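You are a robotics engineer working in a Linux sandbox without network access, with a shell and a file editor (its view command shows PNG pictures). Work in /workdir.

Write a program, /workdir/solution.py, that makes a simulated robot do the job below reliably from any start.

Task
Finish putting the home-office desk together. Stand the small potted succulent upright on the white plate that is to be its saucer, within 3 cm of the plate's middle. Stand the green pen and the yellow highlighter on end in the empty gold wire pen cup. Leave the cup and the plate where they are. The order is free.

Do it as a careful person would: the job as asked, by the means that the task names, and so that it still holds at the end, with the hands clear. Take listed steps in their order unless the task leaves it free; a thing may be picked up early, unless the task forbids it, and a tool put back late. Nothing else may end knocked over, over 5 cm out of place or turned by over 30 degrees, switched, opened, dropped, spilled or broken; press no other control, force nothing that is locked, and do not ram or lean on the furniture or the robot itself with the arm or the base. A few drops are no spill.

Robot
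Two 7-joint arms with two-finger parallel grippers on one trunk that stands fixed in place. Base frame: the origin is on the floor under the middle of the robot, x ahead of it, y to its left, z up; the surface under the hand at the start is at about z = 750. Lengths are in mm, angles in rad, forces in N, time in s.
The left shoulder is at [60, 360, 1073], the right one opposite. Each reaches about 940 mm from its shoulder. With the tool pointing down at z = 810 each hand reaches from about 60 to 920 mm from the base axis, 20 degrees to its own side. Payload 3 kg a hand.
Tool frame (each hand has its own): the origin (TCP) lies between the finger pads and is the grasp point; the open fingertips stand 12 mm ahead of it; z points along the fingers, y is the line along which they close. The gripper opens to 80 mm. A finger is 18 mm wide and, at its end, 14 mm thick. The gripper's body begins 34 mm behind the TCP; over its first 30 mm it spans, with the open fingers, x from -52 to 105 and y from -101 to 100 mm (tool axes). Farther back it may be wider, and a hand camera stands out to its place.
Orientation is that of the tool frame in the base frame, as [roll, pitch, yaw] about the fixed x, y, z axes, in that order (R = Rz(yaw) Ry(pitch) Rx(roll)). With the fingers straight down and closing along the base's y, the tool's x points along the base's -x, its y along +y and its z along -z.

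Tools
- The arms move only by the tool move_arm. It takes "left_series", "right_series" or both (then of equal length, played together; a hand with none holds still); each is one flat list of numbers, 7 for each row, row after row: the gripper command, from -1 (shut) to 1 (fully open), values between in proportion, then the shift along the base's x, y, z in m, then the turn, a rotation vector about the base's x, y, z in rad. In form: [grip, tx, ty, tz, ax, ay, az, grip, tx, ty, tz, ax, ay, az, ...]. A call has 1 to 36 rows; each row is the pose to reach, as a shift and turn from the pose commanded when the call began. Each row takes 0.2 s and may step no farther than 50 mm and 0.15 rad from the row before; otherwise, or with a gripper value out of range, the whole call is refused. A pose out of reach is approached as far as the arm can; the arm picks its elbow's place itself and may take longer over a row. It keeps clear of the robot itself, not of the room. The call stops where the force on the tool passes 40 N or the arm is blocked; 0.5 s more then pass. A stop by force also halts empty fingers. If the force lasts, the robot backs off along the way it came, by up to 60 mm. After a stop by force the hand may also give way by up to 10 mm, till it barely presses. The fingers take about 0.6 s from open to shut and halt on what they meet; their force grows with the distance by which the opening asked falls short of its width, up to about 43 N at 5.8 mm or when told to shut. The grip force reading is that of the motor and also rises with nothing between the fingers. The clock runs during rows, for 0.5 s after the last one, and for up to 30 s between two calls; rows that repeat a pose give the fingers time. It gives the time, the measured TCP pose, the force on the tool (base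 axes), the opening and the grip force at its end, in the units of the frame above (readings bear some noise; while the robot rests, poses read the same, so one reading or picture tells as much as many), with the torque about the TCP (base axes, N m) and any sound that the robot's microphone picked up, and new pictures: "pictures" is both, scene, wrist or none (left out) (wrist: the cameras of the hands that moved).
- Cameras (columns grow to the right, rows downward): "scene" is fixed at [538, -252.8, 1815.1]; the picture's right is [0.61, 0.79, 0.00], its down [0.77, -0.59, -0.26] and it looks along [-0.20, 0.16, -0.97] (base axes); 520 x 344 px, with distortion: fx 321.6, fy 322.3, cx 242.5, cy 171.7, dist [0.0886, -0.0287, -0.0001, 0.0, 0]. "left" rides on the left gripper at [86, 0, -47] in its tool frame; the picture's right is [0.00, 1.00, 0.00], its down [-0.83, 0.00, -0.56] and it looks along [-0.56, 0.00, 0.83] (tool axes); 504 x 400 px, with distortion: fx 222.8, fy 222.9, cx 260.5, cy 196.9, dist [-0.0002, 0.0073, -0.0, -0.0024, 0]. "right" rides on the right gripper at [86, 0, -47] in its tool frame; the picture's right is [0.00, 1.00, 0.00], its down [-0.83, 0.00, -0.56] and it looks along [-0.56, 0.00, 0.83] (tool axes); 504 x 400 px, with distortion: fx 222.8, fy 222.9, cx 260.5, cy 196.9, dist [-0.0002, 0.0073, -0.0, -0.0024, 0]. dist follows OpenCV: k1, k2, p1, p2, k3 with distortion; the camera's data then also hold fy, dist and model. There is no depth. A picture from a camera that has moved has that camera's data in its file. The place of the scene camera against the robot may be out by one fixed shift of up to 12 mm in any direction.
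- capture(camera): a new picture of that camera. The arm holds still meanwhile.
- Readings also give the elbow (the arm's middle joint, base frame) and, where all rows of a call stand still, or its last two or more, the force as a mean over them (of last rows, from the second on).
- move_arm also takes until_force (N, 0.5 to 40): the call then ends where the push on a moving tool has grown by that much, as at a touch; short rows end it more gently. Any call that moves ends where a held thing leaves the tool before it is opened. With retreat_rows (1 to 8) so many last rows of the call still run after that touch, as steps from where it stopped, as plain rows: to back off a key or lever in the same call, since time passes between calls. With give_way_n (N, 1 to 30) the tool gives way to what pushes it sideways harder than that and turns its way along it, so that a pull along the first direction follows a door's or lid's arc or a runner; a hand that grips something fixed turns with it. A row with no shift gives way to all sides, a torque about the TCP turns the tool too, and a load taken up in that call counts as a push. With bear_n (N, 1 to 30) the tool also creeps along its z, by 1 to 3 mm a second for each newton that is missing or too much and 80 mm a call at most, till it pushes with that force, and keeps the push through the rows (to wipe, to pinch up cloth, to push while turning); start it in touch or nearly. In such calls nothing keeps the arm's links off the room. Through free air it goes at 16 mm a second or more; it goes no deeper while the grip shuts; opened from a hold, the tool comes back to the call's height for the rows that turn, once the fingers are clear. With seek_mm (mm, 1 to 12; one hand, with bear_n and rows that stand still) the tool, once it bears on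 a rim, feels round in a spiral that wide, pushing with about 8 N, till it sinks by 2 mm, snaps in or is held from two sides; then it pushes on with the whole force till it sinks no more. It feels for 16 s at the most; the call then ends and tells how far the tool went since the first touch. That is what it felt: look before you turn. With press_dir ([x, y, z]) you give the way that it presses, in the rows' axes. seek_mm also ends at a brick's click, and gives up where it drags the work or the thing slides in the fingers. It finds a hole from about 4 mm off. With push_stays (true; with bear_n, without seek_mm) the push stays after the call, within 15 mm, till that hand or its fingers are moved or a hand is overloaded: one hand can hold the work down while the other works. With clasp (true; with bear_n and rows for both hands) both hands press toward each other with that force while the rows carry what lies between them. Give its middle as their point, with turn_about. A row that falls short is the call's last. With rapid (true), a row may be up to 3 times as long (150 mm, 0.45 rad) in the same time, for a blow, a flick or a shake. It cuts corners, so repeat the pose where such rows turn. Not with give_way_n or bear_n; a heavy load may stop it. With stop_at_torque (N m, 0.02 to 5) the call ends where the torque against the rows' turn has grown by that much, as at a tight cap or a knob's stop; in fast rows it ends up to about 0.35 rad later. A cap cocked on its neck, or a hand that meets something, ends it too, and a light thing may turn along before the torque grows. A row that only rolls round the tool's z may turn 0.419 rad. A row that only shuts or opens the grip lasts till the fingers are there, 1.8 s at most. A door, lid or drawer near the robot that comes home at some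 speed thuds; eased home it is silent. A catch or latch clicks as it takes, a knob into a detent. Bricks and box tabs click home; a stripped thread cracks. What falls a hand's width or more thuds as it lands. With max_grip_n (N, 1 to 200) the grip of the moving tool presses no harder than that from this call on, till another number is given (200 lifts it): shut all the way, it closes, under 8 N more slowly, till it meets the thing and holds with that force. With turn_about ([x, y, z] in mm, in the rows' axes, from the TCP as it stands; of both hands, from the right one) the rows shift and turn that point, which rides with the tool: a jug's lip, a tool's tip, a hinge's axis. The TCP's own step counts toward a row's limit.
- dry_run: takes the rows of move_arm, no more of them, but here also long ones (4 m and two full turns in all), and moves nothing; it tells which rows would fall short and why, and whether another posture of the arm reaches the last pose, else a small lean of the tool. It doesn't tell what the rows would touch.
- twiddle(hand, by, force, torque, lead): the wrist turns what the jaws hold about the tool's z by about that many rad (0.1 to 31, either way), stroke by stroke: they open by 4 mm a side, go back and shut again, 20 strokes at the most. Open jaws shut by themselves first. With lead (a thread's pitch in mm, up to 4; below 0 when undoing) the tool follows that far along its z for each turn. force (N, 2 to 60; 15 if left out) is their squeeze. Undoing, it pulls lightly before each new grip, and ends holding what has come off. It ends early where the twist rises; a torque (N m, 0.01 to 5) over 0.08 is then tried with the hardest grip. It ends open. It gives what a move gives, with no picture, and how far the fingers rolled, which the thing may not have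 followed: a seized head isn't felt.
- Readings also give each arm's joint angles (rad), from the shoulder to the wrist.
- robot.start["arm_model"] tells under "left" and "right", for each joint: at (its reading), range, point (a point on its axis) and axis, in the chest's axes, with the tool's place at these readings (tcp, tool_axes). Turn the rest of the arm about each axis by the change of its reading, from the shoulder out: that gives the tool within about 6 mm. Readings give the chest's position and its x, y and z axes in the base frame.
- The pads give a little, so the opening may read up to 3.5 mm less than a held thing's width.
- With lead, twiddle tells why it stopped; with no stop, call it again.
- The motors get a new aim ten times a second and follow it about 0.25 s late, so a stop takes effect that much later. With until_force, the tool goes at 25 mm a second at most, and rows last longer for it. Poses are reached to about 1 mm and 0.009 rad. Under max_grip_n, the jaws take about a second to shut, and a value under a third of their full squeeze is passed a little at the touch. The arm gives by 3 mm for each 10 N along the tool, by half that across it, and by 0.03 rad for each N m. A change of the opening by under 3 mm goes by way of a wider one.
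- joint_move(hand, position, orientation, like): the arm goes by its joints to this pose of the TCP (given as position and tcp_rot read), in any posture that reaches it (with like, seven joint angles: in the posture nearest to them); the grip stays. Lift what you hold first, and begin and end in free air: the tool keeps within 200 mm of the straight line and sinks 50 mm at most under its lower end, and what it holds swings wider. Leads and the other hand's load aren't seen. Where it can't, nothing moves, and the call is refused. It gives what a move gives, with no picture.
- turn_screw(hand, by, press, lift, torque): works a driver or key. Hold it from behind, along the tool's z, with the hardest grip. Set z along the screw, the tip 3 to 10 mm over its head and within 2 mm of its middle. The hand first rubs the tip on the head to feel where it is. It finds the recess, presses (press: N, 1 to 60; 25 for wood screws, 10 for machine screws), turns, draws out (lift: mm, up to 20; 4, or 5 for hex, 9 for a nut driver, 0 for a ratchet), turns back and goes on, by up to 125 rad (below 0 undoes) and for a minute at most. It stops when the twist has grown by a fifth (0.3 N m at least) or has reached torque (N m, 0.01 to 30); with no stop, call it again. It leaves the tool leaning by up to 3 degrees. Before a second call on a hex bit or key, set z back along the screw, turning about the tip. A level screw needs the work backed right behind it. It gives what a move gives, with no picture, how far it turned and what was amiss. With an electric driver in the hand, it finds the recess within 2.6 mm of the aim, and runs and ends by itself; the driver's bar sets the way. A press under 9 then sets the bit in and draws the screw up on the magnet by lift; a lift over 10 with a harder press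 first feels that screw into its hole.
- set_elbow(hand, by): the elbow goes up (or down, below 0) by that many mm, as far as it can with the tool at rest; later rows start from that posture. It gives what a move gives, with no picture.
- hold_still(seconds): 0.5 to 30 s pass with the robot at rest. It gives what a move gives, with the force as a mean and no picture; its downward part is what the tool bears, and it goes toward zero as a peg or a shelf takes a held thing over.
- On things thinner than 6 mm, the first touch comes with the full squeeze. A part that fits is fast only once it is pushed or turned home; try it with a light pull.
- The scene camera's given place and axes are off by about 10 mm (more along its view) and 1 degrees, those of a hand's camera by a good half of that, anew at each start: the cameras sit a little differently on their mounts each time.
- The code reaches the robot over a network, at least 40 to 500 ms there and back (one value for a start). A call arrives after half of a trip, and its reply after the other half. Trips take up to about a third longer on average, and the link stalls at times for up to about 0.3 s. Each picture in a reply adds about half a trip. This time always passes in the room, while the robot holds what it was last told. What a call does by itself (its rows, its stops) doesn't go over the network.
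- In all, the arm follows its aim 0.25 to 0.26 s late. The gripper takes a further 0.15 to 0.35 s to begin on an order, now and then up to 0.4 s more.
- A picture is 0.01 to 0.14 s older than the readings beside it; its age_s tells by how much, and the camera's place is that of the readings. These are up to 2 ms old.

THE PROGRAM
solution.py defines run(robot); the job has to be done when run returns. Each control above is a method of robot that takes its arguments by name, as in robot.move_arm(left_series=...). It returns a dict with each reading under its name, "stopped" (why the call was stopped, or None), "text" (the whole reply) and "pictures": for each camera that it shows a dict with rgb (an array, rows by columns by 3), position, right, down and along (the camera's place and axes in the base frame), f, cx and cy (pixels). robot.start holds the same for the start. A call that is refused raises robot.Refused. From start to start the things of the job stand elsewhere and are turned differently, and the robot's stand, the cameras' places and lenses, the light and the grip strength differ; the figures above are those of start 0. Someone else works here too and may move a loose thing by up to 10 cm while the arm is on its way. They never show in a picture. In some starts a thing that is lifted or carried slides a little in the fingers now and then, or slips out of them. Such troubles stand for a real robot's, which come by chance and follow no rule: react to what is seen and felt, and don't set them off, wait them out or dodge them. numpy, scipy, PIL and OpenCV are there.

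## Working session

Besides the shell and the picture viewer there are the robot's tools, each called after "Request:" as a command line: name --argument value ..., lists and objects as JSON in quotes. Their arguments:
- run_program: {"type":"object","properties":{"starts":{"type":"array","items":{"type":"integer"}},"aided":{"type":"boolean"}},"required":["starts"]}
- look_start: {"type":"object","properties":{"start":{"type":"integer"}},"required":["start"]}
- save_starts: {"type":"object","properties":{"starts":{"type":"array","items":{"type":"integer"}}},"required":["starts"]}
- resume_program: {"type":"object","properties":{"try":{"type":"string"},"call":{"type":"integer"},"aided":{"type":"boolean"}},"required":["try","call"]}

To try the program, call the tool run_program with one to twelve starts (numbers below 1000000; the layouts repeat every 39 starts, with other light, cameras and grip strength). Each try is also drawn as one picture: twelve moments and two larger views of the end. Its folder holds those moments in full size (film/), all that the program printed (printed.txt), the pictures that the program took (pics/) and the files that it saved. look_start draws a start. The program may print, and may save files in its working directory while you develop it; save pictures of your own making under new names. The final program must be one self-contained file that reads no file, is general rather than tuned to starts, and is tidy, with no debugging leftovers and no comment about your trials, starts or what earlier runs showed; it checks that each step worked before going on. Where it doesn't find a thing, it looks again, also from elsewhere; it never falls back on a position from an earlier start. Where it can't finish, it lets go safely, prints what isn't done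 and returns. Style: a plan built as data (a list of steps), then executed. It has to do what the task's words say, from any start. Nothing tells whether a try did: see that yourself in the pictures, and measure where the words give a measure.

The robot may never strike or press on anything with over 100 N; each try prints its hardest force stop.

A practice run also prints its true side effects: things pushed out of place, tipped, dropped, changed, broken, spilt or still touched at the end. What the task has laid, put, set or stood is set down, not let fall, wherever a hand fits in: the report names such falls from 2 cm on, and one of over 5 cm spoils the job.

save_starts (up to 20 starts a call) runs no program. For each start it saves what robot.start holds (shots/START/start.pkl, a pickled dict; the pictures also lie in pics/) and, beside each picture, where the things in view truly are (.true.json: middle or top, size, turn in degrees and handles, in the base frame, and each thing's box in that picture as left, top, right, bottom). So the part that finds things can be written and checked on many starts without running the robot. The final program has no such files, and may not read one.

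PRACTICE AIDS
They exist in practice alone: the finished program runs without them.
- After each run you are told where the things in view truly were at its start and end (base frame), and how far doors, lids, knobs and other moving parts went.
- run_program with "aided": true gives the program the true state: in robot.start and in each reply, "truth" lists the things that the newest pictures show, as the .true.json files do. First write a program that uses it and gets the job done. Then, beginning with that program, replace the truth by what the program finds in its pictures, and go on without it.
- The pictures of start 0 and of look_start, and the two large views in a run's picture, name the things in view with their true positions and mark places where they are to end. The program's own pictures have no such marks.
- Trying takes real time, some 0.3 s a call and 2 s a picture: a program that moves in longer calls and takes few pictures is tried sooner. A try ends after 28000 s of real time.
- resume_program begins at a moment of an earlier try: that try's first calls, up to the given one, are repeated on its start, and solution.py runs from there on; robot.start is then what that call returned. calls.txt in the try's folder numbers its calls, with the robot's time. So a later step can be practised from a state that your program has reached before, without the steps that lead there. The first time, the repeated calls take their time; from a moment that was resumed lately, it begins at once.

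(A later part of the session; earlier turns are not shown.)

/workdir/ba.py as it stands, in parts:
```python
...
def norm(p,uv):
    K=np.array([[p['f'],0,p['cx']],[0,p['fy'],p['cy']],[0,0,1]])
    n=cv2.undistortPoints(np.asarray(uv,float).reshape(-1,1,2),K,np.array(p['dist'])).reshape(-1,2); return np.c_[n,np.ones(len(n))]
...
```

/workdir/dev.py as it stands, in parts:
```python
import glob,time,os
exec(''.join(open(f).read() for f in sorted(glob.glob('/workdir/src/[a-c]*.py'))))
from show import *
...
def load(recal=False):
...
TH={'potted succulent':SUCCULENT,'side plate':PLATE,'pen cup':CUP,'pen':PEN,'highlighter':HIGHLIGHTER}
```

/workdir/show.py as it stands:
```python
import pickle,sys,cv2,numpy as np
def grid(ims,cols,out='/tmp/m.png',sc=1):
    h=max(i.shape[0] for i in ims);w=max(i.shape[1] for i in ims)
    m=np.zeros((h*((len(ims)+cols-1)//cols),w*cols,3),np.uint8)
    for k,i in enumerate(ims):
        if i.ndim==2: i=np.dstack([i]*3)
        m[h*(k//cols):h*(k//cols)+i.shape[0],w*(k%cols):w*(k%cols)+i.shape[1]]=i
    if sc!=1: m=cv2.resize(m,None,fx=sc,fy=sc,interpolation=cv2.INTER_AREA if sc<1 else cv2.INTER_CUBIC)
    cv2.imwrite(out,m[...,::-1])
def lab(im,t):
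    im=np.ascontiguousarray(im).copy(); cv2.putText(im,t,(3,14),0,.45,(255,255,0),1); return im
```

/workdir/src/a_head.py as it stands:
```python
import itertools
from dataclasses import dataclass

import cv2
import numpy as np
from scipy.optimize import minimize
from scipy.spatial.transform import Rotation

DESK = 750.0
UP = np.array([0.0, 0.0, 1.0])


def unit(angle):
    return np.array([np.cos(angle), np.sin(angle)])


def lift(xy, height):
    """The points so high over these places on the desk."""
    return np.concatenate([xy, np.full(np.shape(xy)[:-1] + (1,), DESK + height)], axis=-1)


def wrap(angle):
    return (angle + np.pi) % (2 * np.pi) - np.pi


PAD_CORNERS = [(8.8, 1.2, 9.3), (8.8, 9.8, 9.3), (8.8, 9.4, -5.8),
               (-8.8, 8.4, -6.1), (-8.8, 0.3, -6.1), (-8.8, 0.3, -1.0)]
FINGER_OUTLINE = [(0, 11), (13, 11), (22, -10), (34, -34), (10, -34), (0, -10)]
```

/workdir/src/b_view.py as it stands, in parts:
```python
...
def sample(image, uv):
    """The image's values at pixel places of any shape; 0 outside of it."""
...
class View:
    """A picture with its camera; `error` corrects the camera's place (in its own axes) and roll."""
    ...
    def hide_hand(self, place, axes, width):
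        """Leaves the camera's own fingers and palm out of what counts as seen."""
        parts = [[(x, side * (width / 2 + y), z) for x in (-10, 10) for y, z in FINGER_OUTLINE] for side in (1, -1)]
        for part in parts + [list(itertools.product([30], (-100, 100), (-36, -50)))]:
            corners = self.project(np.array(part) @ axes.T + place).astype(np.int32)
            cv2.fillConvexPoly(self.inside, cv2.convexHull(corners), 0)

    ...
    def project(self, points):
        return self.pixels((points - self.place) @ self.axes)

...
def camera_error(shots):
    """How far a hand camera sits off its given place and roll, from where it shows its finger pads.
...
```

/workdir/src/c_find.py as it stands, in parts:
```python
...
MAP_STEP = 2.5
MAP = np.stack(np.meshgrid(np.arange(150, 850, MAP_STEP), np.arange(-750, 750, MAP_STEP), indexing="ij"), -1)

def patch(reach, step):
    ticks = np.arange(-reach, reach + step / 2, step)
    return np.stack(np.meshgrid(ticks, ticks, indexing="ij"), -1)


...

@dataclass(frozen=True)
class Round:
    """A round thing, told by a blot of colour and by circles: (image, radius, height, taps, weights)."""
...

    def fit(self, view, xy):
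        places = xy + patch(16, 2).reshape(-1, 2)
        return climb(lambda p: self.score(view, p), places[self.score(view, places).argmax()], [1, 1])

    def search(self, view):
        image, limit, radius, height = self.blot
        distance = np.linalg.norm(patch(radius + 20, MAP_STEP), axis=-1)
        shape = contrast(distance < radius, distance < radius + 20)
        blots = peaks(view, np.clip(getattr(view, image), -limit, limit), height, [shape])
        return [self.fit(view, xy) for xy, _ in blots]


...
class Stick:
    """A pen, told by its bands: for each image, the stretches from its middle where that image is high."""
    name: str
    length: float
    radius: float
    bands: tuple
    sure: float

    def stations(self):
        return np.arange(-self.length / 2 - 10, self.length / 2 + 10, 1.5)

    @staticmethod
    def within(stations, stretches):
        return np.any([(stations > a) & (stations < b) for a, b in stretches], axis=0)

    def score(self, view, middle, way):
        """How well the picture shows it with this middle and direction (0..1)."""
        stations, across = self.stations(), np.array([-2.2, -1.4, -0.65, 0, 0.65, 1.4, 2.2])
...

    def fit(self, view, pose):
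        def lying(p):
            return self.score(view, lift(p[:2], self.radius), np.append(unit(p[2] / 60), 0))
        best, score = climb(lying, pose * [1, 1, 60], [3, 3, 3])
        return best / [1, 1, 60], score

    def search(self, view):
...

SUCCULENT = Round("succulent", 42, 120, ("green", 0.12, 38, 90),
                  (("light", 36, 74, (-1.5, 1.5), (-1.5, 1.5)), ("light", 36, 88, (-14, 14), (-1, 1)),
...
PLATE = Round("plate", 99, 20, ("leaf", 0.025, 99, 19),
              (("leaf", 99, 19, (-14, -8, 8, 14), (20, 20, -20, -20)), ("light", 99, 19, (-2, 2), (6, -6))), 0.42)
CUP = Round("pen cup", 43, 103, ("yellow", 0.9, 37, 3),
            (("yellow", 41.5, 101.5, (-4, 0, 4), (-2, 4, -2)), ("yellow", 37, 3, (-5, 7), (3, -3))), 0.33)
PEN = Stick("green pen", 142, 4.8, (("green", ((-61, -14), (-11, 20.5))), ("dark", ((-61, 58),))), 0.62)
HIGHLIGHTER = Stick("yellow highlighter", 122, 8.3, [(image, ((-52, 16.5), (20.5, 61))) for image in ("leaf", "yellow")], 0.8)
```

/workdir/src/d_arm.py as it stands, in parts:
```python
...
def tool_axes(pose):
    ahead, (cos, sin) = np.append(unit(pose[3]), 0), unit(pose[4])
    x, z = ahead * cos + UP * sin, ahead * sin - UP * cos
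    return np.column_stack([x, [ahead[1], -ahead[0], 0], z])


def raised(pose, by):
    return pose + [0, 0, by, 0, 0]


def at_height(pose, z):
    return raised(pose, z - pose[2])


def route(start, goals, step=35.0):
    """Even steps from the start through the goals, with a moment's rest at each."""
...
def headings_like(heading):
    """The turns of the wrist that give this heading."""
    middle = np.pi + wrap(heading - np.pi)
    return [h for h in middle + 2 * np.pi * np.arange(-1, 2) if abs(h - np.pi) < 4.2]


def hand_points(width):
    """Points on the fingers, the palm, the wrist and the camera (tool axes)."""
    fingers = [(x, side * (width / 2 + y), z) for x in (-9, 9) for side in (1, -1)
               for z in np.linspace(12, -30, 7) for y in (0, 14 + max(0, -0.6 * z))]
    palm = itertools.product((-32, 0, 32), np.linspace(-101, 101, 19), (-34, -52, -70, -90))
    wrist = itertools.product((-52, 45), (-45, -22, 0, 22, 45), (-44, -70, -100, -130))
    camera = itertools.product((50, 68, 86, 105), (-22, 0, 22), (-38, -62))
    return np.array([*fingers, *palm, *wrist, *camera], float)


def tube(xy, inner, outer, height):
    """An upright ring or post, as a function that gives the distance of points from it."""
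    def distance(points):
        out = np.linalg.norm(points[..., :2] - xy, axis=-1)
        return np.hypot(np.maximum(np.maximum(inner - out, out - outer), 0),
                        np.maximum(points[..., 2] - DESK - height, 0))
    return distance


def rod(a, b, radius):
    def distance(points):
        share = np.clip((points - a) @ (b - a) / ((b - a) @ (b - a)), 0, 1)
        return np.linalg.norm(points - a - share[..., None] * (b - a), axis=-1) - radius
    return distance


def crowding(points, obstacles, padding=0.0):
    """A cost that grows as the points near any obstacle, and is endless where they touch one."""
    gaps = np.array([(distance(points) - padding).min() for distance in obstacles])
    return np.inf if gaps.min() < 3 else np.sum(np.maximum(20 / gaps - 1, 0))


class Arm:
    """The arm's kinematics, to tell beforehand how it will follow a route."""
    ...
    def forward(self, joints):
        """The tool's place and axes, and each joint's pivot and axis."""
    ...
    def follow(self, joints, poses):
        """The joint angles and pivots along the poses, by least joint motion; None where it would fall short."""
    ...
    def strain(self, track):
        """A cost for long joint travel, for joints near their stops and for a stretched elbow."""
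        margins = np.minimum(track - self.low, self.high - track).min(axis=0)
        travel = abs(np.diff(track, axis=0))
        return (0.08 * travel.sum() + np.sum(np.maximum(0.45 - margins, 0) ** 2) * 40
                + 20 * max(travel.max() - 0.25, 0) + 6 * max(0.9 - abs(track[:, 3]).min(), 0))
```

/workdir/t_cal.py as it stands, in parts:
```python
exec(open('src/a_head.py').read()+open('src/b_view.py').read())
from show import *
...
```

```bash
cd /workdir; python - <<'E'
s=open('src/d_arm.py').read()
a=s.index("def hand_points"); b=s.index("def tube")
s=s[:a]+'''def finger_points(width):
    return np.array([(x, side * (width / 2 + y), z) for x in (-9, 9) for side in (1, -1)
                     for z in np.linspace(12, -30, 7) for y in (0, 14 + max(0, -0.6 * z))])


def swept(poses, points):
    """Where points of the tool come to lie at each of the poses."""
    return np.array([points @ tool_axes(pose).T + pose[:3] for pose in poses])


'''+s[b:]
open('src/d_arm.py','w').write(s)
s=open('src/a_head.py').read()
s+='''HAND_BODY = np.array([*itertools.product((-32, 0, 32), np.linspace(-101, 101, 19), (-34, -52, -70, -90)),  # palm
                      *itertools.product((-52, 45), (-45, -22, 0, 22, 45), (-44, -70, -100, -130)),  # wrist
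                      *itertools.product((50, 68, 86, 105), (-22, 0, 22), (-38, -62))], float)  # camera
'''
open('src/a_head.py','w').write(s)
s=open('src/c_find.py').read()
s=s.replace("np.arange(-750, 750, MAP_STEP)","np.arange(-650, 650, MAP_STEP)")
s=s.replace("@dataclass(frozen=True)","@dataclass(eq=False)")
s=s.replace('''    bands: tuple
    sure: float
''','''    bands: tuple
    sure: float
    grips: tuple
    tilt: float
''')
s=s.replace("58),))), 0.62)","58),))), 0.62, (-52, 45), 0.3)").replace('''"yellow")], 0.8)''','''"yellow")], 0.8, (-49, 48), 0.5)''')
s=s.replace('''    def fit(self, view, xy):
        places''','''    def outline(self, xy):
        return lift(xy + self.radius * unit(np.linspace(0, 2 * np.pi, 24)).T, self.height / 2)

    def fit(self, view, xy):
        places''')
s=s.replace('''    def fit(self, view, pose):
        def lying''','''    def outline(self, pose):
        return lift(pose[:2] + np.outer(np.linspace(-0.5, 0.5, 24) * self.length, unit(pose[2])), self.radius)

    def fit(self, view, pose):
        def lying''')
s=s.replace('''SUCCULENT = Round(''','''def spot(view, thing):
    """Where the thing lies in this view and how well it shows; None unless it shows well and nearly whole."""
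    place, score = max(thing.search(view), key=lambda found: found[1])
    whole = sample(view.inside, view.project(thing.outline(place))).mean() > 0.7
    return (place, score) if whole and score > thing.sure else None


SUCCULENT = Round(''')
open('src/c_find.py','w').write(s)
E
cat > src/e_hand.py <<'E'


# ---------------------------------------------------------------- the hands and the desk

class Trouble(Exception):
    """A step did not go as planned; it may be tried again."""


class Hand:
    def __init__(self, robot, side):
        self.robot, self.side, self.arm = robot, side, Arm(robot.start, side)
        self.reading = dict(robot.start)
        self.camera_error = np.zeros(4)
        self.heading = np.pi
        self.opening = OPEN
        self.picked_at = None

    def read(self, name):
        return np.array(self.reading[f"{self.side}_{name}"], float)

    @property
    def frame(self):
        """The tool's place, its axes and the opening."""
        return self.read("position"), Rotation.from_euler("xyz", self.read("tcp_rot")).as_matrix(), self.read("width")

    @property
    def pose(self):
        place, axes, _ = self.frame
        heading = self.heading + wrap(np.arctan2(axes[0, 1], -axes[1, 1]) - self.heading)
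        return np.append(place, [heading, np.arctan2(axes[:2, 2] @ unit(heading), -axes[2, 2])])

    def own(self, pose):
        """A pose given for the left hand, mirrored for the right."""
        x, y, z, heading, tilt = pose
        return np.array(pose if self.side == "left" else (x, -y, z, 2 * np.pi - heading, tilt), float)

    def play(self, poses, **options):
        """Runs through the poses; gives the reason of a stop, or None."""
        for first in range(0, len(poses), 36):
            place, axes, _ = self.frame
            part = poses[first:first + 36]
            rows = [[self.opening / 40 - 1, *(pose[:3] - place) / 1000,
                     *Rotation.from_matrix(tool_axes(pose) @ axes.T).as_rotvec()] for pose in part]
            self.reading.update(self.robot.move_arm(**{f"{self.side}_series": np.ravel(rows).tolist()},
                                                    pictures="none", **options))
            self.heading = min(part, key=lambda pose: np.linalg.norm(
                np.append(pose[:3] - self.pose[:3], 100 * wrap(pose[3] - self.pose[3]))))[3]
            if self.reading["stopped"]:
                return self.reading["stopped"]
            if np.any(abs(self.pose - part[-1]) > [9, 9, 9, 0.08, 0.08]):
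                return "the arm fell short"
        return None

    def move(self, *goals, step=35.0, **options):
        stopped = self.play(route(self.pose, goals, step) + [goals[-1]], **options)
        if stopped:
            raise Trouble(f"{self.side} hand: {stopped}")

    def feel(self, goal, force, step=3.0):
        """Moves slowly until the goal is reached or something is touched; tells whether it was."""
        return self.play(route(self.pose, [goal], step), until_force=force) is not None

    def grip(self, opening, **options):
        self.opening = opening
        self.play([self.pose] * 6, **options)
        return self.read("width")

    def picture(self):
        return self.robot.capture(camera=self.side)["pictures"][self.side]

    def view(self, picture, frame):
        view = View(picture, self.camera_error)
        view.hide_hand(*frame)
        return view

    def look(self):
        return self.view(self.picture(), self.frame)

    def withdraw(self, *goals):
        """Rises clear of everything on the desk, then goes through these poses of its own side."""
        self.move(at_height(self.pose, max(self.pose[2], TRAVEL)), *[self.own(goal) for goal in goals])

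    def park(self):
        if np.linalg.norm(self.pose - self.own(PARK)) > 10:
            self.withdraw(PARK)

    def let_go(self):
        """Puts what it holds back where it was picked up, and opens."""
        if self.picked_at is not None and self.read("width") > 3:
            high = max(self.pose[2], self.picked_at[2] + 40)
            self.play(route(self.pose, [at_height(self.pose, high), at_height(self.picked_at, high)]))
            self.play(route(self.pose, [raised(self.picked_at, 30)], 10), until_force=5)
            self.feel(self.picked_at, 2.5)
        self.picked_at = None
        self.grip(min(self.read("width") + 25, OPEN))


class Workplace:
    """The two hands, and what their cameras have shown: the places of lying and of standing things."""

    def __init__(self, robot):
        self.robot = robot
        self.hands = [Hand(robot, side) for side in ("left", "right")]
        self.places = {}
        self.in_cup = {}

    def calibrate(self):
        for hand in self.hands:
            shots = [(self.robot.start["pictures"][hand.side], *hand.frame)]
            for pose in VIEWPOINTS[1::-1] + VIEWPOINTS[2:]:
                hand.withdraw(pose)
                shots.append((hand.picture(), *hand.frame))
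                if len(shots) >= 3:
                    hand.camera_error, fit = camera_error(shots)
                    if fit > 0.55:
                        break
            hand.park()

    def survey(self, needed):
        """Looks over the desk anew, from more and more sides until the needed things are all found."""
        found = {}
        for pose in VIEWPOINTS:
            for hand in self.hands:
                hand.opening = OPEN
                hand.withdraw(pose)
                view = hand.look()
                hand.park()
                for thing in THINGS:
                    seen = None if thing in self.in_cup else spot(view, thing)
                    if seen and seen[1] > found.get(thing, (None, 0))[1]:
                        found[thing] = seen
            self.places = {thing: place for thing, (place, _) in found.items()}
            missing = [thing.name for thing in needed if thing not in found and thing not in self.in_cup]
            if not missing:
                return
        raise Trouble(f"could not find the {' and the '.join(missing)}")

    def refind(self, hand, thing):
        """Looks for the thing from where the hand is; gives how far it lies from where it was last seen."""
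        view, last = hand.look(), self.places[thing]
        place, score = thing.fit(view, last)
        if score < thing.sure:
            seen = spot(view, thing)
            if not seen:
                return np.inf
            place = seen[0]
        self.places[thing] = place
        return np.linalg.norm(thing.outline(place) - thing.outline(last), axis=1).max()

    def obstacles(self, hand, but):
        found = [rod(foot, top, stick.radius) for stick, (foot, top) in self.in_cup.items()]
        for thing, place in self.places.items():
            if thing in but:
                continue
            if isinstance(thing, Stick):
                found.append(rod(*thing.outline(place)[[0, -1]], thing.radius))
            else:
                found.append(tube(place, CUP_INSIDE if thing is CUP else 0, thing.radius, thing.height))
        for other in self.hands:
            found.append(tube(other.arm.pivots[0, :2], 0, 100, 400))
            if other is not hand:
                place, _, pivots, _ = other.arm.forward(other.read("joint angles"))
                found += [rod(pivots[3], pivots[4], 90), rod(pivots[4], place, 120)]
        return found

    def room(self, poses, width, obstacles, load=None):
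        """The cost of taking a hand and its load through the poses. The desk behind the cup counts as crowded."""
        body = swept(poses, HAND_BODY)
        cost = crowding(body, obstacles + [lambda points: points[..., 2] - DESK])
        rest = swept(poses, finger_points(width) if load is None else np.vstack([finger_points(width), load]))
        cost += crowding(rest, obstacles)
        if CUP in self.places:
            x, _, z = np.hstack([body, rest]).reshape(-1, 3).T
            behind = x - self.places[CUP][0]
            cost += max(np.minimum(behind - 70, DESK + 105 - z).max(), 0, behind.max() - 180) / 10
        return cost

    def rehearse(self, hand, joints, poses, width, obstacles, load=None):
        """The cost of a route for the whole arm, and the joint angles at its end."""
        cost = self.room(poses, width, obstacles, load)
        followed = hand.arm.follow(joints, poses) if cost < np.inf else None
        if followed is None:
            return np.inf, None
        track, pivots = followed
        links = np.linspace(pivots[:, 3], pivots[:, 4], 5)[2:]
        cost += crowding(links, obstacles + [lambda points: points[..., 2] - DESK], 65)
        return cost + hand.arm.strain(track), track[-1]


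def cheapest(options, what):
    """The best of the options, each of which begins with its cost."""
    best = min(options, key=lambda option: option[0], default=(np.inf,))
    if best[0] == np.inf:
        raise Trouble(f"no clear way to {what}")
    return best[1:]
E
cat >> src/a_head.py <<'E'

OPEN = 80.0
TRAVEL = 1010.0
PARK = (400, 600, 1080, np.pi, 0)
VIEWPOINTS = [(520, 235, 1080, np.pi, 0.45), (500, 220, 1020, np.pi - 0.6, 0.3), (470, 20, 1060, np.pi, 0.3),
              (480, 420, 1060, np.pi, 0.3), (580, 120, 1080, np.pi, 0.1), (420, 200, 1040, np.pi, -0.1)]
CUP_INSIDE = 38.0
CUP_FLOOR = 3.0
E
cat > src/f_steps.py <<'E'


# ---------------------------------------------------------------- the succulent

PLANT_GRIP = 90.0
PLANT_WIDTH = (60, 76)
POT_LIFT = 36.0
PLATE_FLOOR = 6.0
POT_BASE = np.array([(*40 * unit(a), PLANT_GRIP) for a in np.linspace(0, 2 * np.pi, 24)])


def off_centre(work):
    return np.linalg.norm(work.places[SUCCULENT] - work.places[PLATE])


def plant_grasp(work, heading):
    """The pose that holds the rosette at its base; the pot itself is as wide as the fingers open."""
    base = PLATE_FLOOR if off_centre(work) < PLATE.radius + SUCCULENT.radius else 0
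    return np.append(lift(work.places[SUCCULENT], base + PLANT_GRIP), [heading, 0])


def carry_options(work, hand, joints, start):
    """Low routes from the start to over the plate: straight, or round what stands between."""
    end = np.append(work.places[PLATE], start[2:])
    aside = np.cross((end - start)[:3], UP)
    aside = np.append(aside / (np.linalg.norm(aside) + 1), [0, 0])
    obstacles = work.obstacles(hand, but=(SUCCULENT, PLATE))
    for bend in (0, 120, -120):
        goals = [start + bend * aside, end + bend * aside / 2, end] if bend else [end]
        poses = [start] + route(start, goals)
        yield work.rehearse(hand, joints, poses, OPEN, obstacles, POT_BASE)[0] + abs(bend) / 60, goals


def plant_options(work, hands):
    for hand, heading in itertools.product(hands, np.pi + np.radians(np.arange(-120, 91, 30))):
        grasp = plant_grasp(work, heading)
        poses = route(hand.pose, [at_height(hand.pose, TRAVEL), at_height(grasp, TRAVEL), grasp])
        obstacles = work.obstacles(hand, but=(SUCCULENT,))
        cost, joints = work.rehearse(hand, hand.read("joint angles"), poses, OPEN, obstacles)
        if cost < np.inf:
            cost += min(option[0] for option in carry_options(work, hand, joints, raised(grasp, POT_LIFT)))
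            yield cost + abs(heading - np.pi) / 2, hand, heading


def holds_plant(hand):
    if not PLANT_WIDTH[0] < hand.read("width") < PLANT_WIDTH[1]:
        raise Trouble("the succulent is not in the fingers")


def pick_plant(work):
    hand, heading = cheapest(plant_options(work, work.hands), "reach the succulent")
    hand.opening = OPEN
    over = raised(plant_grasp(work, heading), 120) + np.append(-30 * unit(heading), [0, 0, 0])
    hand.move(at_height(hand.pose, TRAVEL), at_height(over, TRAVEL), over)
    if work.refind(hand, SUCCULENT) > 20:
        raise Trouble("the succulent is not where it was")
    hand.move(raised(plant_grasp(work, heading), 55))
    grasp = plant_grasp(work, heading)
    if work.refind(hand, SUCCULENT) > 8:
        raise Trouble("the succulent has been moved")
    grasp = (grasp + plant_grasp(work, heading)) / 2
    hand.feel(grasp, 3, step=4)
    hand.look()
    if hand.pose[2] > grasp[2] + 6:
        raise Trouble("the fingers met something beside the succulent")
    hand.picked_at = hand.pose
    hand.grip(0, max_grip_n=22)
    holds_plant(hand)
    return hand, work.places[SUCCULENT]


def place_plant(work):
    hand, _ = pick_plant(work)
    start = at_height(hand.pose, DESK + PLANT_GRIP + POT_LIFT)
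    hand.move(start, step=10)
    holds_plant(hand)
    for _ in range(4):
        goals, = cheapest(carry_options(work, hand, hand.read("joint angles"), at_height(hand.pose, start[2])),
                          "carry the succulent to the plate")
        hand.move(*goals, step=20)
        holds_plant(hand)
        shift = work.refind(hand, PLATE)
        if shift < 8:
            break
        if shift == np.inf:
            raise Trouble("the plate is not where it was")
    hand.feel(np.append(lift(work.places[PLATE], PLANT_GRIP - 2), start[3:]), 2, step=2)
    hand.picked_at = None
    hand.grip(OPEN)
    hand.move(raised(hand.pose, 50), step=10)
    over = raised(hand.pose, 70) + np.append(-30 * unit(start[3]), [0, 0, 0])
    hand.move(over)
    hand.look()
    hand.park()


def plant_placed(work):
    return off_centre(work) < 18


# ---------------------------------------------------------------- the pens

LEAN = 0.07
ENTRY = 135.0


def stick_grasp(stick, place, grip, near_heading, tilt):
    """The pose that holds a lying stick near one end, with the camera over the other end."""
    heading = near_heading + wrap(place[2] + (np.pi if grip > 0 else 0) - near_heading)
    height = 12 * np.cos(tilt) + 9 * abs(np.sin(tilt)) + 1.0
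    return np.append(lift(place[:2] + grip * unit(place[2]), height), [heading, tilt])


def ends_in_hand(stick, place, pose):
    """The free end and the gripped end of a lying stick, in the axes of the tool at this pose."""
    ends = (stick.outline(place)[[0, -1]] - pose[:3]) @ tool_axes(pose) * [1, 0, 1]
    return ends[np.argsort(-ends[:, 0])]


def standing_pose(ends, xy, heading):
    """The pose that stands a held stick on the cup's floor, leaning a little toward the hand."""
    way = ends[0] - ends[1]
    pose = np.array([0, 0, 0, heading, np.arctan2(way[2], way[0]) - np.pi / 2 - LEAN])
    pose[:3] = lift(xy, CUP_FLOOR) - tool_axes(pose) @ ends[0]
    return pose


def standing_options(work, hand, joints, start, stick, ends):
    """Ways from the start into the cup: from each side, the best spot on its floor."""
    obstacles = work.obstacles(hand, but=(stick,))
    axis = np.linspace(*ends, 14)
    width = 2 * stick.radius + 20
    for heading in np.radians(np.arange(60, 271, 30)):
        spots = []
        for offset in patch(18, 9).reshape(-1, 2):
            xy = work.places[CUP] + offset[0] * unit(heading) + offset[1] * unit(heading + np.pi / 2)
            pose = standing_pose(ends, xy, heading)
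            descent = [raised(pose, z) for z in (0, 15, 35, 60)]
            cost = crowding(swept(descent, axis), obstacles, stick.radius) + np.linalg.norm(offset - [4, 0]) / 15
            spots.append((cost + work.room(descent[:1], width, obstacles) if cost < np.inf else cost, pose))
        cost, pose = min(spots, key=lambda option: option[0])
        if cost < np.inf:
            poses = route(start, [raised(pose, ENTRY), pose])
            yield cost + work.rehearse(hand, joints, poses, width, obstacles)[0], pose


def stick_options(work, stick):
    place = work.places[stick]
    for hand, grip in itertools.product(work.hands, stick.grips):
        obstacles = work.obstacles(hand, but=(stick,))
        for heading in headings_like(stick_grasp(stick, place, grip, np.pi, 0)[3]):
            for tilt in stick.tilt + np.array([0, 0.15, 0.3]):
                grasp = stick_grasp(stick, place, grip, heading, tilt)
                high = at_height(grasp, TRAVEL)
                poses = route(hand.pose, [at_height(hand.pose, TRAVEL), high, grasp, high])
                cost, joints = work.rehearse(hand, hand.read("joint angles"), poses, 2 * stick.radius + 26, obstacles)
                if cost < np.inf:
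                    yield cost + 6 * (tilt - stick.tilt), hand, joints, grip, grasp


def plan_stick(work, stick):
    options = []
    for cost, hand, joints, grip, grasp in sorted(stick_options(work, stick), key=lambda option: option[0]):
        if len(options) < 3 or min(option[0] for option in options) == np.inf:
            ends = ends_in_hand(stick, work.places[stick], grasp)
            onward = standing_options(work, hand, joints, at_height(grasp, TRAVEL), stick, ends)
            options.append((cost + min((option[0] for option in onward), default=np.inf), hand, grip, *grasp[3:]))
    return cheapest(options, f"take the {stick.name} to the cup")


def holds_stick(hand, stick):
    if not 2 * stick.radius - 5 < hand.read("width") < 2 * stick.radius + 4:
        raise Trouble(f"the {stick.name} is not in the fingers")


def pick_stick(work, stick):
    hand, grip, heading, tilt = plan_stick(work, stick)

    def grasp():
        return stick_grasp(stick, work.places[stick], grip, heading, tilt)

    hand.opening = 2 * stick.radius + 26
    hand.move(at_height(hand.pose, TRAVEL), at_height(grasp(), TRAVEL), raised(grasp(), 130))
    for height in (70, 22):
        if work.refind(hand, stick) > 20:
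            raise Trouble(f"the {stick.name} is not where it was")
        hand.move(raised(grasp(), height), step=15)
    if work.refind(hand, stick) > 10:
        raise Trouble(f"the {stick.name} has been moved")
    hand.feel(grasp(), 4)
    hand.look()
    if hand.pose[2] > grasp()[2] + 2.5:
        raise Trouble(f"the fingers met something beside the {stick.name}")
    hand.picked_at = hand.pose
    hand.grip(0, max_grip_n=30)
    holds_stick(hand, stick)
    return hand, ends_in_hand(stick, work.places[stick], hand.pose)


def stand_stick(work, stick):
    hand, ends = pick_stick(work, stick)
    hand.move(raised(hand.pose, 40), step=12)
    hand.look()
    hand.move(at_height(hand.pose, TRAVEL))
    holds_stick(hand, stick)
    pose, = cheapest(standing_options(work, hand, hand.read("joint angles"), hand.pose, stick, ends), "reach the cup")
    hand.move(raised(pose, ENTRY))
    hand.look()
    holds_stick(hand, stick)
    hand.feel(raised(pose, 80), 2, step=5)
    hand.look()
    hand.feel(raised(pose, -2), 2, step=4)
    hand.look()
    foot, top = swept([hand.pose], ends)[0]
    hand.picked_at = None
    hand.grip(2 * stick.radius + 20)
    hand.look()
    work.in_cup[stick] = foot, top
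    hand.move(hand.pose + np.append(25 * unit(pose[3]), [50, 0, 0]), step=10)
    hand.opening = OPEN
    over = np.append(lift(work.places[CUP] - 20 * unit(pose[3]), 230), [pose[3], 0.1])
    hand.move(at_height(hand.pose, TRAVEL), over)
    hand.look()
    hand.park()
E
cat > src/g_plan.py <<'E'


# ---------------------------------------------------------------- the plan

THINGS = (SUCCULENT, PLATE, CUP, PEN, HIGHLIGHTER)


@dataclass
class Step:
    goal: str
    needs: tuple
    do: object
    done: object


PLAN = [
    Step("stand the succulent on the plate", (SUCCULENT, PLATE), place_plant, plant_placed),
    Step("stand the highlighter in the cup", (HIGHLIGHTER, CUP),
         lambda work: stand_stick(work, HIGHLIGHTER), lambda work: HIGHLIGHTER in work.in_cup),
    Step("stand the pen in the cup", (PEN, CUP),
         lambda work: stand_stick(work, PEN), lambda work: PEN in work.in_cup),
]


def carry_out(work, step):
    for _ in range(5):
        try:
            work.survey(step.needs)
            if step.done(work):
                return True
            step.do(work)
        except (Trouble, work.robot.Refused) as trouble:
            print(f"{step.goal}: {trouble}")
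            for hand in work.hands:
                hand.let_go()
                hand.park()
    return False


def run(robot):
    work = Workplace(robot)
    work.calibrate()
    for step in PLAN:
        print(f"{'done' if carry_out(work, step) else 'not done'}: {step.goal}")
E
cat > devtail.py <<'E'


import pickle, time
LOG=[]; TRUTH={}; T0=time.time()
np.set_printoptions(precision=2,suppress=True,linewidth=200)
_look=Hand.look
def look(self):
    import sys
    r=self.robot.capture(camera=self.side); pic=r['pictures'][self.side]
    for t in r.get('truth',[]):
        if 'centre' in t and 'size' in t: TRUTH[t['name']]=t
    f=sys._getframe(1); tag=f.f_code.co_name
    if tag in('refind',): tag=f.f_back.f_code.co_name+'_re'
    LOG.append(dict(tag=tag,hand=self.side,pic=pic,pose=self.frame[:2],p5=self.pose,width=float(self.read('width')),err=self.camera_error,T=dict(TRUTH),time=self.reading['time'],in_cup={k.name:v for k,v in WORK[0].in_cup.items()},places={k.name:v for k,v in WORK[0].places.items()}))
    print('   look',len(LOG)-1,tag)
    return self.view(pic,self.frame)
Hand.look=look
_play=Hand.play
def play(self,poses,**o):
    pred=self.arm.follow(self.read('joint angles'),poses)
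    r=_play(self,poses,**o)
    q=self.read('joint angles')
    print(f"{self.reading['time']:.0f} {self.side[0]} n={len(poses)}",poses[-1].round(1),'err',(self.pose-poses[-1])[:3].round(1),'w',self.read('width'),'F',self.read('ft_force'),'q',q,'dq',None if pred is None else abs(pred[0][-1]-q).max().round(2),r or '')
    return r
Hand.play=play
_ref=Workplace.refind
def refind(self,hand,thing):
    r=_ref(self,hand,thing); print('   refind',thing.name,self.places[thing],round(r,1)); return r
Workplace.refind=refind
WORK=[]
_init=Workplace.__init__
def init(self,robot): _init(self,robot); WORK.append(self)
Workplace.__init__=init
_run=run
def run(robot):
    try: _run(robot)
    finally:
        pickle.dump(LOG,open('log.pkl','wb')); print('real',round(time.time()-T0))
E
cat > build.py <<'E'
import glob,sys
s=''.join(open(f).read() for f in sorted(glob.glob('/workdir/src/*.py')))
if 'dev' in sys.argv: s+=open('/workdir/devtail.py').read()
open('/workdir/solution.py','w').write(s); compile(s,'s','exec')
E
sed -i 's/\[a-c\]\*.py/*.py/' dev.py
cat > t3.py <<'E'
from dev import *
class R: pass
def world(s):
    r=R(); r.start=pickle.load(open(f'shots/{s}/start.pkl','rb')); w=Workplace(r); T={}
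    for c in ['scene','left','right']:
        for t in json.load(open(f'shots/{s}/pics/000_{c}.true.json'))['things']:
            if 'centre' in t and 'size' in t: T[t['name']]=t
    for n,th in TH.items():
        if n in T: w.places[th]=np.r_[T[n]['centre'][:2],np.radians(T[n]['yaw'])][:3 if isinstance(th,Stick) else 2]
    for h in w.hands:
        g=h.own(PARK); q=h.arm.follow(h.read('joint angles'),route(h.pose,[h.own(VIEWPOINTS[0]),g]))[0][-1]
        h.reading[h.side+'_joint angles']=q; h.reading[h.side+'_position']=g[:3]; h.reading[h.side+'_tcp_rot']=Rotation.from_matrix(tool_axes(g)).as_euler('xyz')
    return w
_ch=cheapest
LAST=[]
def cheapest(o,what):
    o=list(o); LAST[:]=sorted(x[0] for x in o); return _ch(o,what)
if __name__=='__main__':
  for s in range(int(sys.argv[1]),26,2):
    w=world(s); out=[s]; t0=time.time()
    if len(w.places)<5: print(s,'missing',[t.name for t in THINGS if t not in w.places]); continue
    try: h,hd=cheapest(plant_options(w,w.hands),'x'); out+=[f'pot {h.side[0]} {np.degrees(hd):.0f} c={LAST[0]:.1f}']
    except Trouble: out+=['POT FAIL']
    w.places[SUCCULENT]=w.places[PLATE]
    for st in(HIGHLIGHTER,PEN):
        try:
            h,grip,hd,tilt=plan_stick(w,st); c=LAST[0]
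            g=stick_grasp(st,w.places[st],grip,hd,tilt); hi=at_height(g,TRAVEL)
            q=h.arm.follow(h.read('joint angles'),route(h.pose,[at_height(h.pose,TRAVEL),hi,g,hi]))[0][-1]
            ends=ends_in_hand(st,w.places[st],g)
            p,=cheapest(standing_options(w,h,q,hi,st,ends),'x')
            foot=swept([p],ends)[0][0]; d=np.append(w.places[CUP]+unit(p[3])*31,853)-foot
            w.in_cup[st]=foot,foot+d/np.linalg.norm(d)*st.length; 
            out+=[f'| {h.side[0]} grip {grip} hd {np.degrees(hd):.0f} tilt {tilt:.2f} c={c:.1f} cup hd {np.degrees(p[3]):.0f} c={LAST[0]:.1f} off {foot[:2]-w.places[CUP]}']
        except Trouble: out+=['| FAIL']
        del w.places[st]
    print(*out,round(time.time()-t0))
E
(python t3.py 0 > /tmp/a.txt &  python t3.py 1 > /tmp/b.txt; wait); cat /tmp/a.txt /tmp/b.txt
```

```text
0 pot r 180 c=5.4 | l grip -49 hd 252 tilt 0.65 c=5.4 cup hd 60 c=15.8 off [-4.5 -7.8] | l grip -52 hd 105 tilt 0.45 c=15.8 cup hd 210 c=10.5 off [-16.8  11.1] 3
2 pot l 180 c=1.2 | l grip -49 hd 262 tilt 0.80 c=1.2 cup hd 90 c=11.4 off [ 0. -9.] | l grip -52 hd 101 tilt 0.30 c=11.4 cup hd 240 c=12.5 off [-20.1   1.2] 2
4 pot l 180 c=1.0 | l grip -49 hd 252 tilt 0.80 c=1.0 cup hd 90 c=10.2 off [ 0. -9.] | r grip -52 hd 252 tilt 0.30 c=10.2 cup hd 270 c=8.3 off [-18.   0.] 2
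6 pot r 180 c=1.5 | r grip -49 hd 312 tilt 0.50 c=1.5 cup hd 270 c=17.9 off [0. 9.] | l grip 45 hd 40 tilt 0.30 c=17.9 cup hd 90 c=13.2 off [18.  0.] 2
8 pot r 180 c=8.7 | r grip -49 hd 348 tilt 0.80 c=8.7 cup hd 270 c=10.0 off [0. 9.] | l grip 45 hd 233 tilt 0.45 c=10.0 cup hd 60 c=17.0 off [-20.1   1.2] 2
10 pot l 180 c=3.4 | l grip 48 hd 151 tilt 0.80 c=3.4 cup hd 90 c=12.6 off [ 0. -9.] | r grip 45 hd 214 tilt 0.30 c=12.6 cup hd 270 c=16.4 off [-18.   0.] 2
12 pot l 180 c=1.0 | l grip -49 hd 142 tilt 0.50 c=1.0 cup hd 120 c=15.7 off [ 4.5 -7.8] | r grip 45 hd 266 tilt 0.45 c=15.7 cup hd 270 c=14.4 off [18.  9.] 2
14 pot l 180 c=1.1 | l grip 48 hd 251 tilt 0.80 c=1.1 cup hd 90 c=14.2 off [ 0. -9.] | r grip 45 hd 186 tilt 0.45 c=14.2 cup hd 270 c=17.4 off [-18.   0.] 3
16 pot r 180 c=0.8 | l grip 48 hd 134 tilt 0.80 c=0.8 cup hd 90 c=12.5 off [ 0. -9.] | r grip -52 hd 247 tilt 0.30 c=12.5 cup hd 270 c=8.2 off [-18.   0.] 3
18 pot r 180 c=3.2 | r grip -49 hd 356 tilt 0.50 c=3.2 cup hd 270 c=17.2 off [0. 9.] | l grip -52 hd 152 tilt 0.30 c=17.2 cup hd 90 c=10.1 off [18.  0.] 4
20 pot r 180 c=9.2 | l grip -49 hd 267 tilt 0.65 c=9.2 cup hd 90 c=14.6 off [ 0. -9.] | l grip 45 hd 83 tilt 0.60 c=14.6 cup hd 60 c=18.7 off [-20.1   1.2] 2
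22 pot r 180 c=3.8 | r grip -49 hd 347 tilt 0.80 c=3.8 cup hd 270 c=9.9 off [0. 9.] | l grip 45 hd 192 tilt 0.45 c=9.9 cup hd 60 c=14.8 off [-20.1   1.2] 3
24 pot l 180 c=3.7 | l grip -49 hd 264 tilt 0.80 c=3.7 cup hd 90 c=10.2 off [ 0. -9.] | r grip -52 hd 297 tilt 0.30 c=10.2 cup hd 270 c=7.9 off [-18.   0.] 2
1 pot r 180 c=4.6 | l grip 48 hd 232 tilt 0.80 c=4.6 cup hd 90 c=12.7 off [ 0. -9.] | r grip -52 hd 356 tilt 0.30 c=12.7 cup hd 270 c=7.8 off [-18.   0.] 2
3 pot l 180 c=1.0 | r grip -49 hd 407 tilt 0.50 c=1.0 cup hd 270 c=17.8 off [0. 9.] | l grip -52 hd 96 tilt 0.30 c=17.8 cup hd 120 c=6.6 off [-20.1  -1.2] 2
5 pot r 180 c=1.2 | l grip -49 hd 177 tilt 0.50 c=1.2 cup hd 90 c=17.3 off [ 0. -9.] | r grip -52 hd 162 tilt 0.45 c=17.3 cup hd 270 c=10.2 off [-18.   0.] 2
7 pot r 180 c=1.2 | l grip 48 hd 102 tilt 0.80 c=1.2 cup hd 90 c=12.6 off [ 0. -9.] | r grip 45 hd 123 tilt 0.45 c=12.6 cup hd 270 c=22.2 off [-18.   0.] 2
9 pot r 180 c=2.4 | l grip 48 hd 229 tilt 0.80 c=2.4 cup hd 90 c=12.7 off [ 0. -9.] | r grip 45 hd 353 tilt 0.30 c=12.7 cup hd 270 c=13.2 off [-18.   0.] 2
11 pot r 150 c=14.1 | l grip -49 hd 201 tilt 0.50 c=14.1 cup hd 60 c=17.4 off [-4.5 -7.8] | l grip -52 hd 114 tilt 0.30 c=17.4 cup hd 120 c=13.5 off [-16.8  11.1] 2
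13 pot r 180 c=5.5 | l grip 48 hd 322 tilt 0.80 c=5.5 cup hd 90 c=14.6 off [ 0. -9.] | r grip 45 hd 253 tilt 0.30 c=14.6 cup hd 270 c=14.1 off [-18.   0.] 2
15 POT FAIL | l grip 48 hd 291 tilt 0.80 c=inf cup hd 90 c=13.3 off [ 0. -9.] | l grip 45 hd 117 tilt 0.60 c=13.3 cup hd 60 c=18.9 off [-20.1   1.2] 2
17 pot r 180 c=7.5 | l grip 48 hd 54 tilt 0.80 c=7.5 cup hd 90 c=12.5 off [ 0. -9.] | l grip -52 hd 97 tilt 0.30 c=12.5 cup hd 210 c=12.1 off [-20.1  -1.2] 2
19 missing ['green pen']
21 pot r 180 c=1.1 | l grip -49 hd 222 tilt 0.80 c=1.1 cup hd 90 c=10.1 off [ 0. -9.] | l grip 45 hd 153 tilt 0.45 c=10.1 cup hd 60 c=21.4 off [-20.1   1.2] 3
23 missing ['pen cup']
25 pot r 180 c=8.4 | l grip -49 hd 93 tilt 0.80 c=8.4 cup hd 90 c=10.0 off [ 0. -9.] | r grip 45 hd 207 tilt 0.30 c=10.0 cup hd 270 c=18.7 off [-18.   0.] 2
```

```bash
cd /workdir; cat > t4.py <<'E'
from t3 import *
import dev
for s in (15,11,20,8):
    w=world(s); print(s,{t.name[:6]:p[:2] for t,p in w.places.items()})
    for h in w.hands:
      for hd in (120,180,240):
        g=plant_grasp(w,np.radians(hd)); poses=route(h.pose,[at_height(h.pose,TRAVEL),at_height(g,TRAVEL),g]); ob=w.obstacles(h,(SUCCULENT,))
        f=h.arm.follow(h.read('joint angles'),poses)
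        if f is None: print(h.side,hd,'ik'); continue
        print(h.side,hd,'room',round(w.room(poses,80,ob),1),'strain',round(h.arm.strain(f[0]),1),np.minimum(f[0]-h.arm.low,h.arm.high-f[0]).min(0),np.array([c for c,_ in carry_options(w,h,f[0][-1],raised(g,36))]))
w=world(0); h=w.hands[0]; cup=tube(w.places[CUP],38,43,103)
for st in (HIGHLIGHTER,PEN):
  for grip in st.grips:
    for tilt in (.3,.45,.5,.65,.8):
        g=stick_grasp(st,w.places[st],grip,np.pi,tilt); ends=ends_in_hand(st,w.places[st],g); o=[]
        for off in (0,9):
            p=standing_pose(ends,w.places[CUP]+off*unit(np.pi),np.pi)
            b=swept([p],HAND_BODY)[0]; o+=[cup(b).min(),cup(swept([p],finger_points(2*st.radius+20))).min()]
        print(st.name[:5],grip,tilt,np.array(o),'tcp z',p[2].round(),'low',(b[:,2].min()-750).round())
E
python t4.py
```

```text
15 {'succul': array([ 486., -100.]), 'plate': array([ 346., -436.]), 'pen cu': array([500., 110.]), 'green ': array([316., -95.]), 'yellow': array([531., 296.])}
left 120 room 0.0 strain 1.2 [2.2 1.2 2.4 0.3 2.6 1.2 2.2] [inf inf inf]
left 180 room 0.0 strain 1.3 [2.3 1.2 2.4 0.3 2.6 1.3 1.1] [inf inf inf]
left 240 ik
right 120 room 0.0 strain 2.3 [2.6 1.3 2.3 0.3 2.6 1.1 0.3] [inf inf inf]
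right 180 room 0.0 strain 0.9 [2.6 1.3 2.5 0.3 2.7 1.  1.4] [inf inf inf]
right 240 room 0.0 strain 0.8 [2.5 1.3 2.5 0.3 2.7 1.  2.5] [inf inf inf]
11 {'succul': array([ 358., -114.]), 'plate': array([ 374., -402.]), 'pen cu': array([550., 160.]), 'green ': array([385.,  19.]), 'yellow': array([514., 365.])}
left 120 room 0.0 strain 3.1 [2.2 1.1 2.4 0.2 2.6 1.1 1.9] [inf inf inf]
left 180 room 0.0 strain 3.2 [2.4 1.1 2.2 0.2 2.5 1.2 0.8] [inf inf inf]
left 240 ik
right 120 room 0.0 strain 6.3 [2.7 1.  2.1 0.2 2.5 0.9 0.2] [ inf  inf 10.9]
right 180 room 0.0 strain 3.5 [2.5 1.1 2.4 0.2 2.7 0.9 1.3] [ inf  inf 10.6]
right 240 room 0.0 strain 3.4 [2.3 1.1 2.4 0.2 2.7 0.9 2.4] [ inf  inf 10.5]
20 {'succul': array([328., -74.]), 'plate': array([ 418., -388.]), 'pen cu': array([550., 160.]), 'green ': array([414.,  29.]), 'yellow': array([457., 346.])}
left 120 room 0.0 strain 3.8 [2.2 1.  2.4 0.2 2.6 1.1 1.9] [inf inf inf]
left 180 room 0.0 strain 4.0 [2.4 1.  2.2 0.2 2.5 1.1 0.8] [inf inf inf]
left 240 ik
right 120 room 0.0 strain 12.3 [2.7 1.  2.  0.1 2.5 0.9 0.1] [ 5.   inf 11.9]
right 180 room 0.0 strain 4.3 [2.5 1.  2.4 0.1 2.6 0.9 1.2] [4.9 inf 5.2]
right 240 room 0.0 strain 4.2 [2.2 1.  2.4 0.1 2.6 0.9 2.3] [4.9 inf 5.2]
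8 {'succul': array([ 434., -160.]), 'plate': array([ 381., -384.]), 'pen cu': array([500., 160.]), 'green ': array([340.,   3.]), 'yellow': array([453., 266.])}
left 120 room 0.0 strain 1.9 [2.2 1.1 2.4 0.3 2.6 1.3 2. ] [inf inf inf]
left 180 room 0.0 strain 2.0 [2.3 1.1 2.3 0.3 2.5 1.3 0.9] [inf inf inf]
left 240 ik
right 120 room 0.0 strain 1.7 [2.7 1.2 2.4 0.3 2.7 0.9 0.4] [ 7.   inf 10.7]
right 180 room 0.0 strain 1.5 [2.6 1.2 2.4 0.3 2.7 0.9 1.5] [ 7.2  inf 10.8]
right 240 room 0.0 strain 1.4 [2.4 1.2 2.4 0.3 2.7 0.9 2.5] [ 7.   inf 10.8]
yello -49 0.3 [11.9  0.9 20.9  0. ] tcp z 862.0 low 19.0
yello -49 0.45 [15.5  1.6 24.5  0. ] tcp z 862.0 low 29.0
yello -49 0.5 [16.5  1.9 25.5  0. ] tcp z 862.0 low 33.0
yello -49 0.65 [18.4  1.9 27.4  0. ] tcp z 862.0 low 45.0
yello -49 0.8 [20.5  1.3 29.   0. ] tcp z 862.0 low 59.0
yello 48 0.3 [11.8  0.  20.8  0. ] tcp z 861.0 low 18.0
yello 48 0.45 [15.5  0.6 24.3  0. ] tcp z 861.0 low 28.0
yello 48 0.5 [16.4  0.9 25.4  0. ] tcp z 861.0 low 32.0
yello 48 0.65 [18.3  1.8 27.3  0. ] tcp z 861.0 low 44.0
yello 48 0.8 [20.1  1.3 28.7  0. ] tcp z 861.0 low 58.0
green -52 0.3 [16.3 13.  25.3 11.2] tcp z 875.0 low 31.0
green -52 0.45 [20.5 11.5 29.3  9.5] tcp z 875.0 low 42.0
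green -52 0.5 [22.  11.  30.7  9. ] tcp z 875.0 low 45.0
green -52 0.65 [26.6  9.7 34.6  7.8] tcp z 875.0 low 58.0
green -52 0.8 [31.2  8.6 38.4  7.2] tcp z 875.0 low 72.0
green 45 0.3 [15.8  6.7 24.8  5.1] tcp z 868.0 low 24.0
green 45 0.45 [19.5  6.3 28.5  3.5] tcp z 868.0 low 35.0
green 45 0.5 [20.4  6.1 29.4  3. ] tcp z 868.0 low 38.0
green 45 0.65 [23.3  5.5 32.   1.3] tcp z 868.0 low 51.0
green 45 0.8 [26.6  5.  34.6  0.2] tcp z 868.0 low 65.0
```

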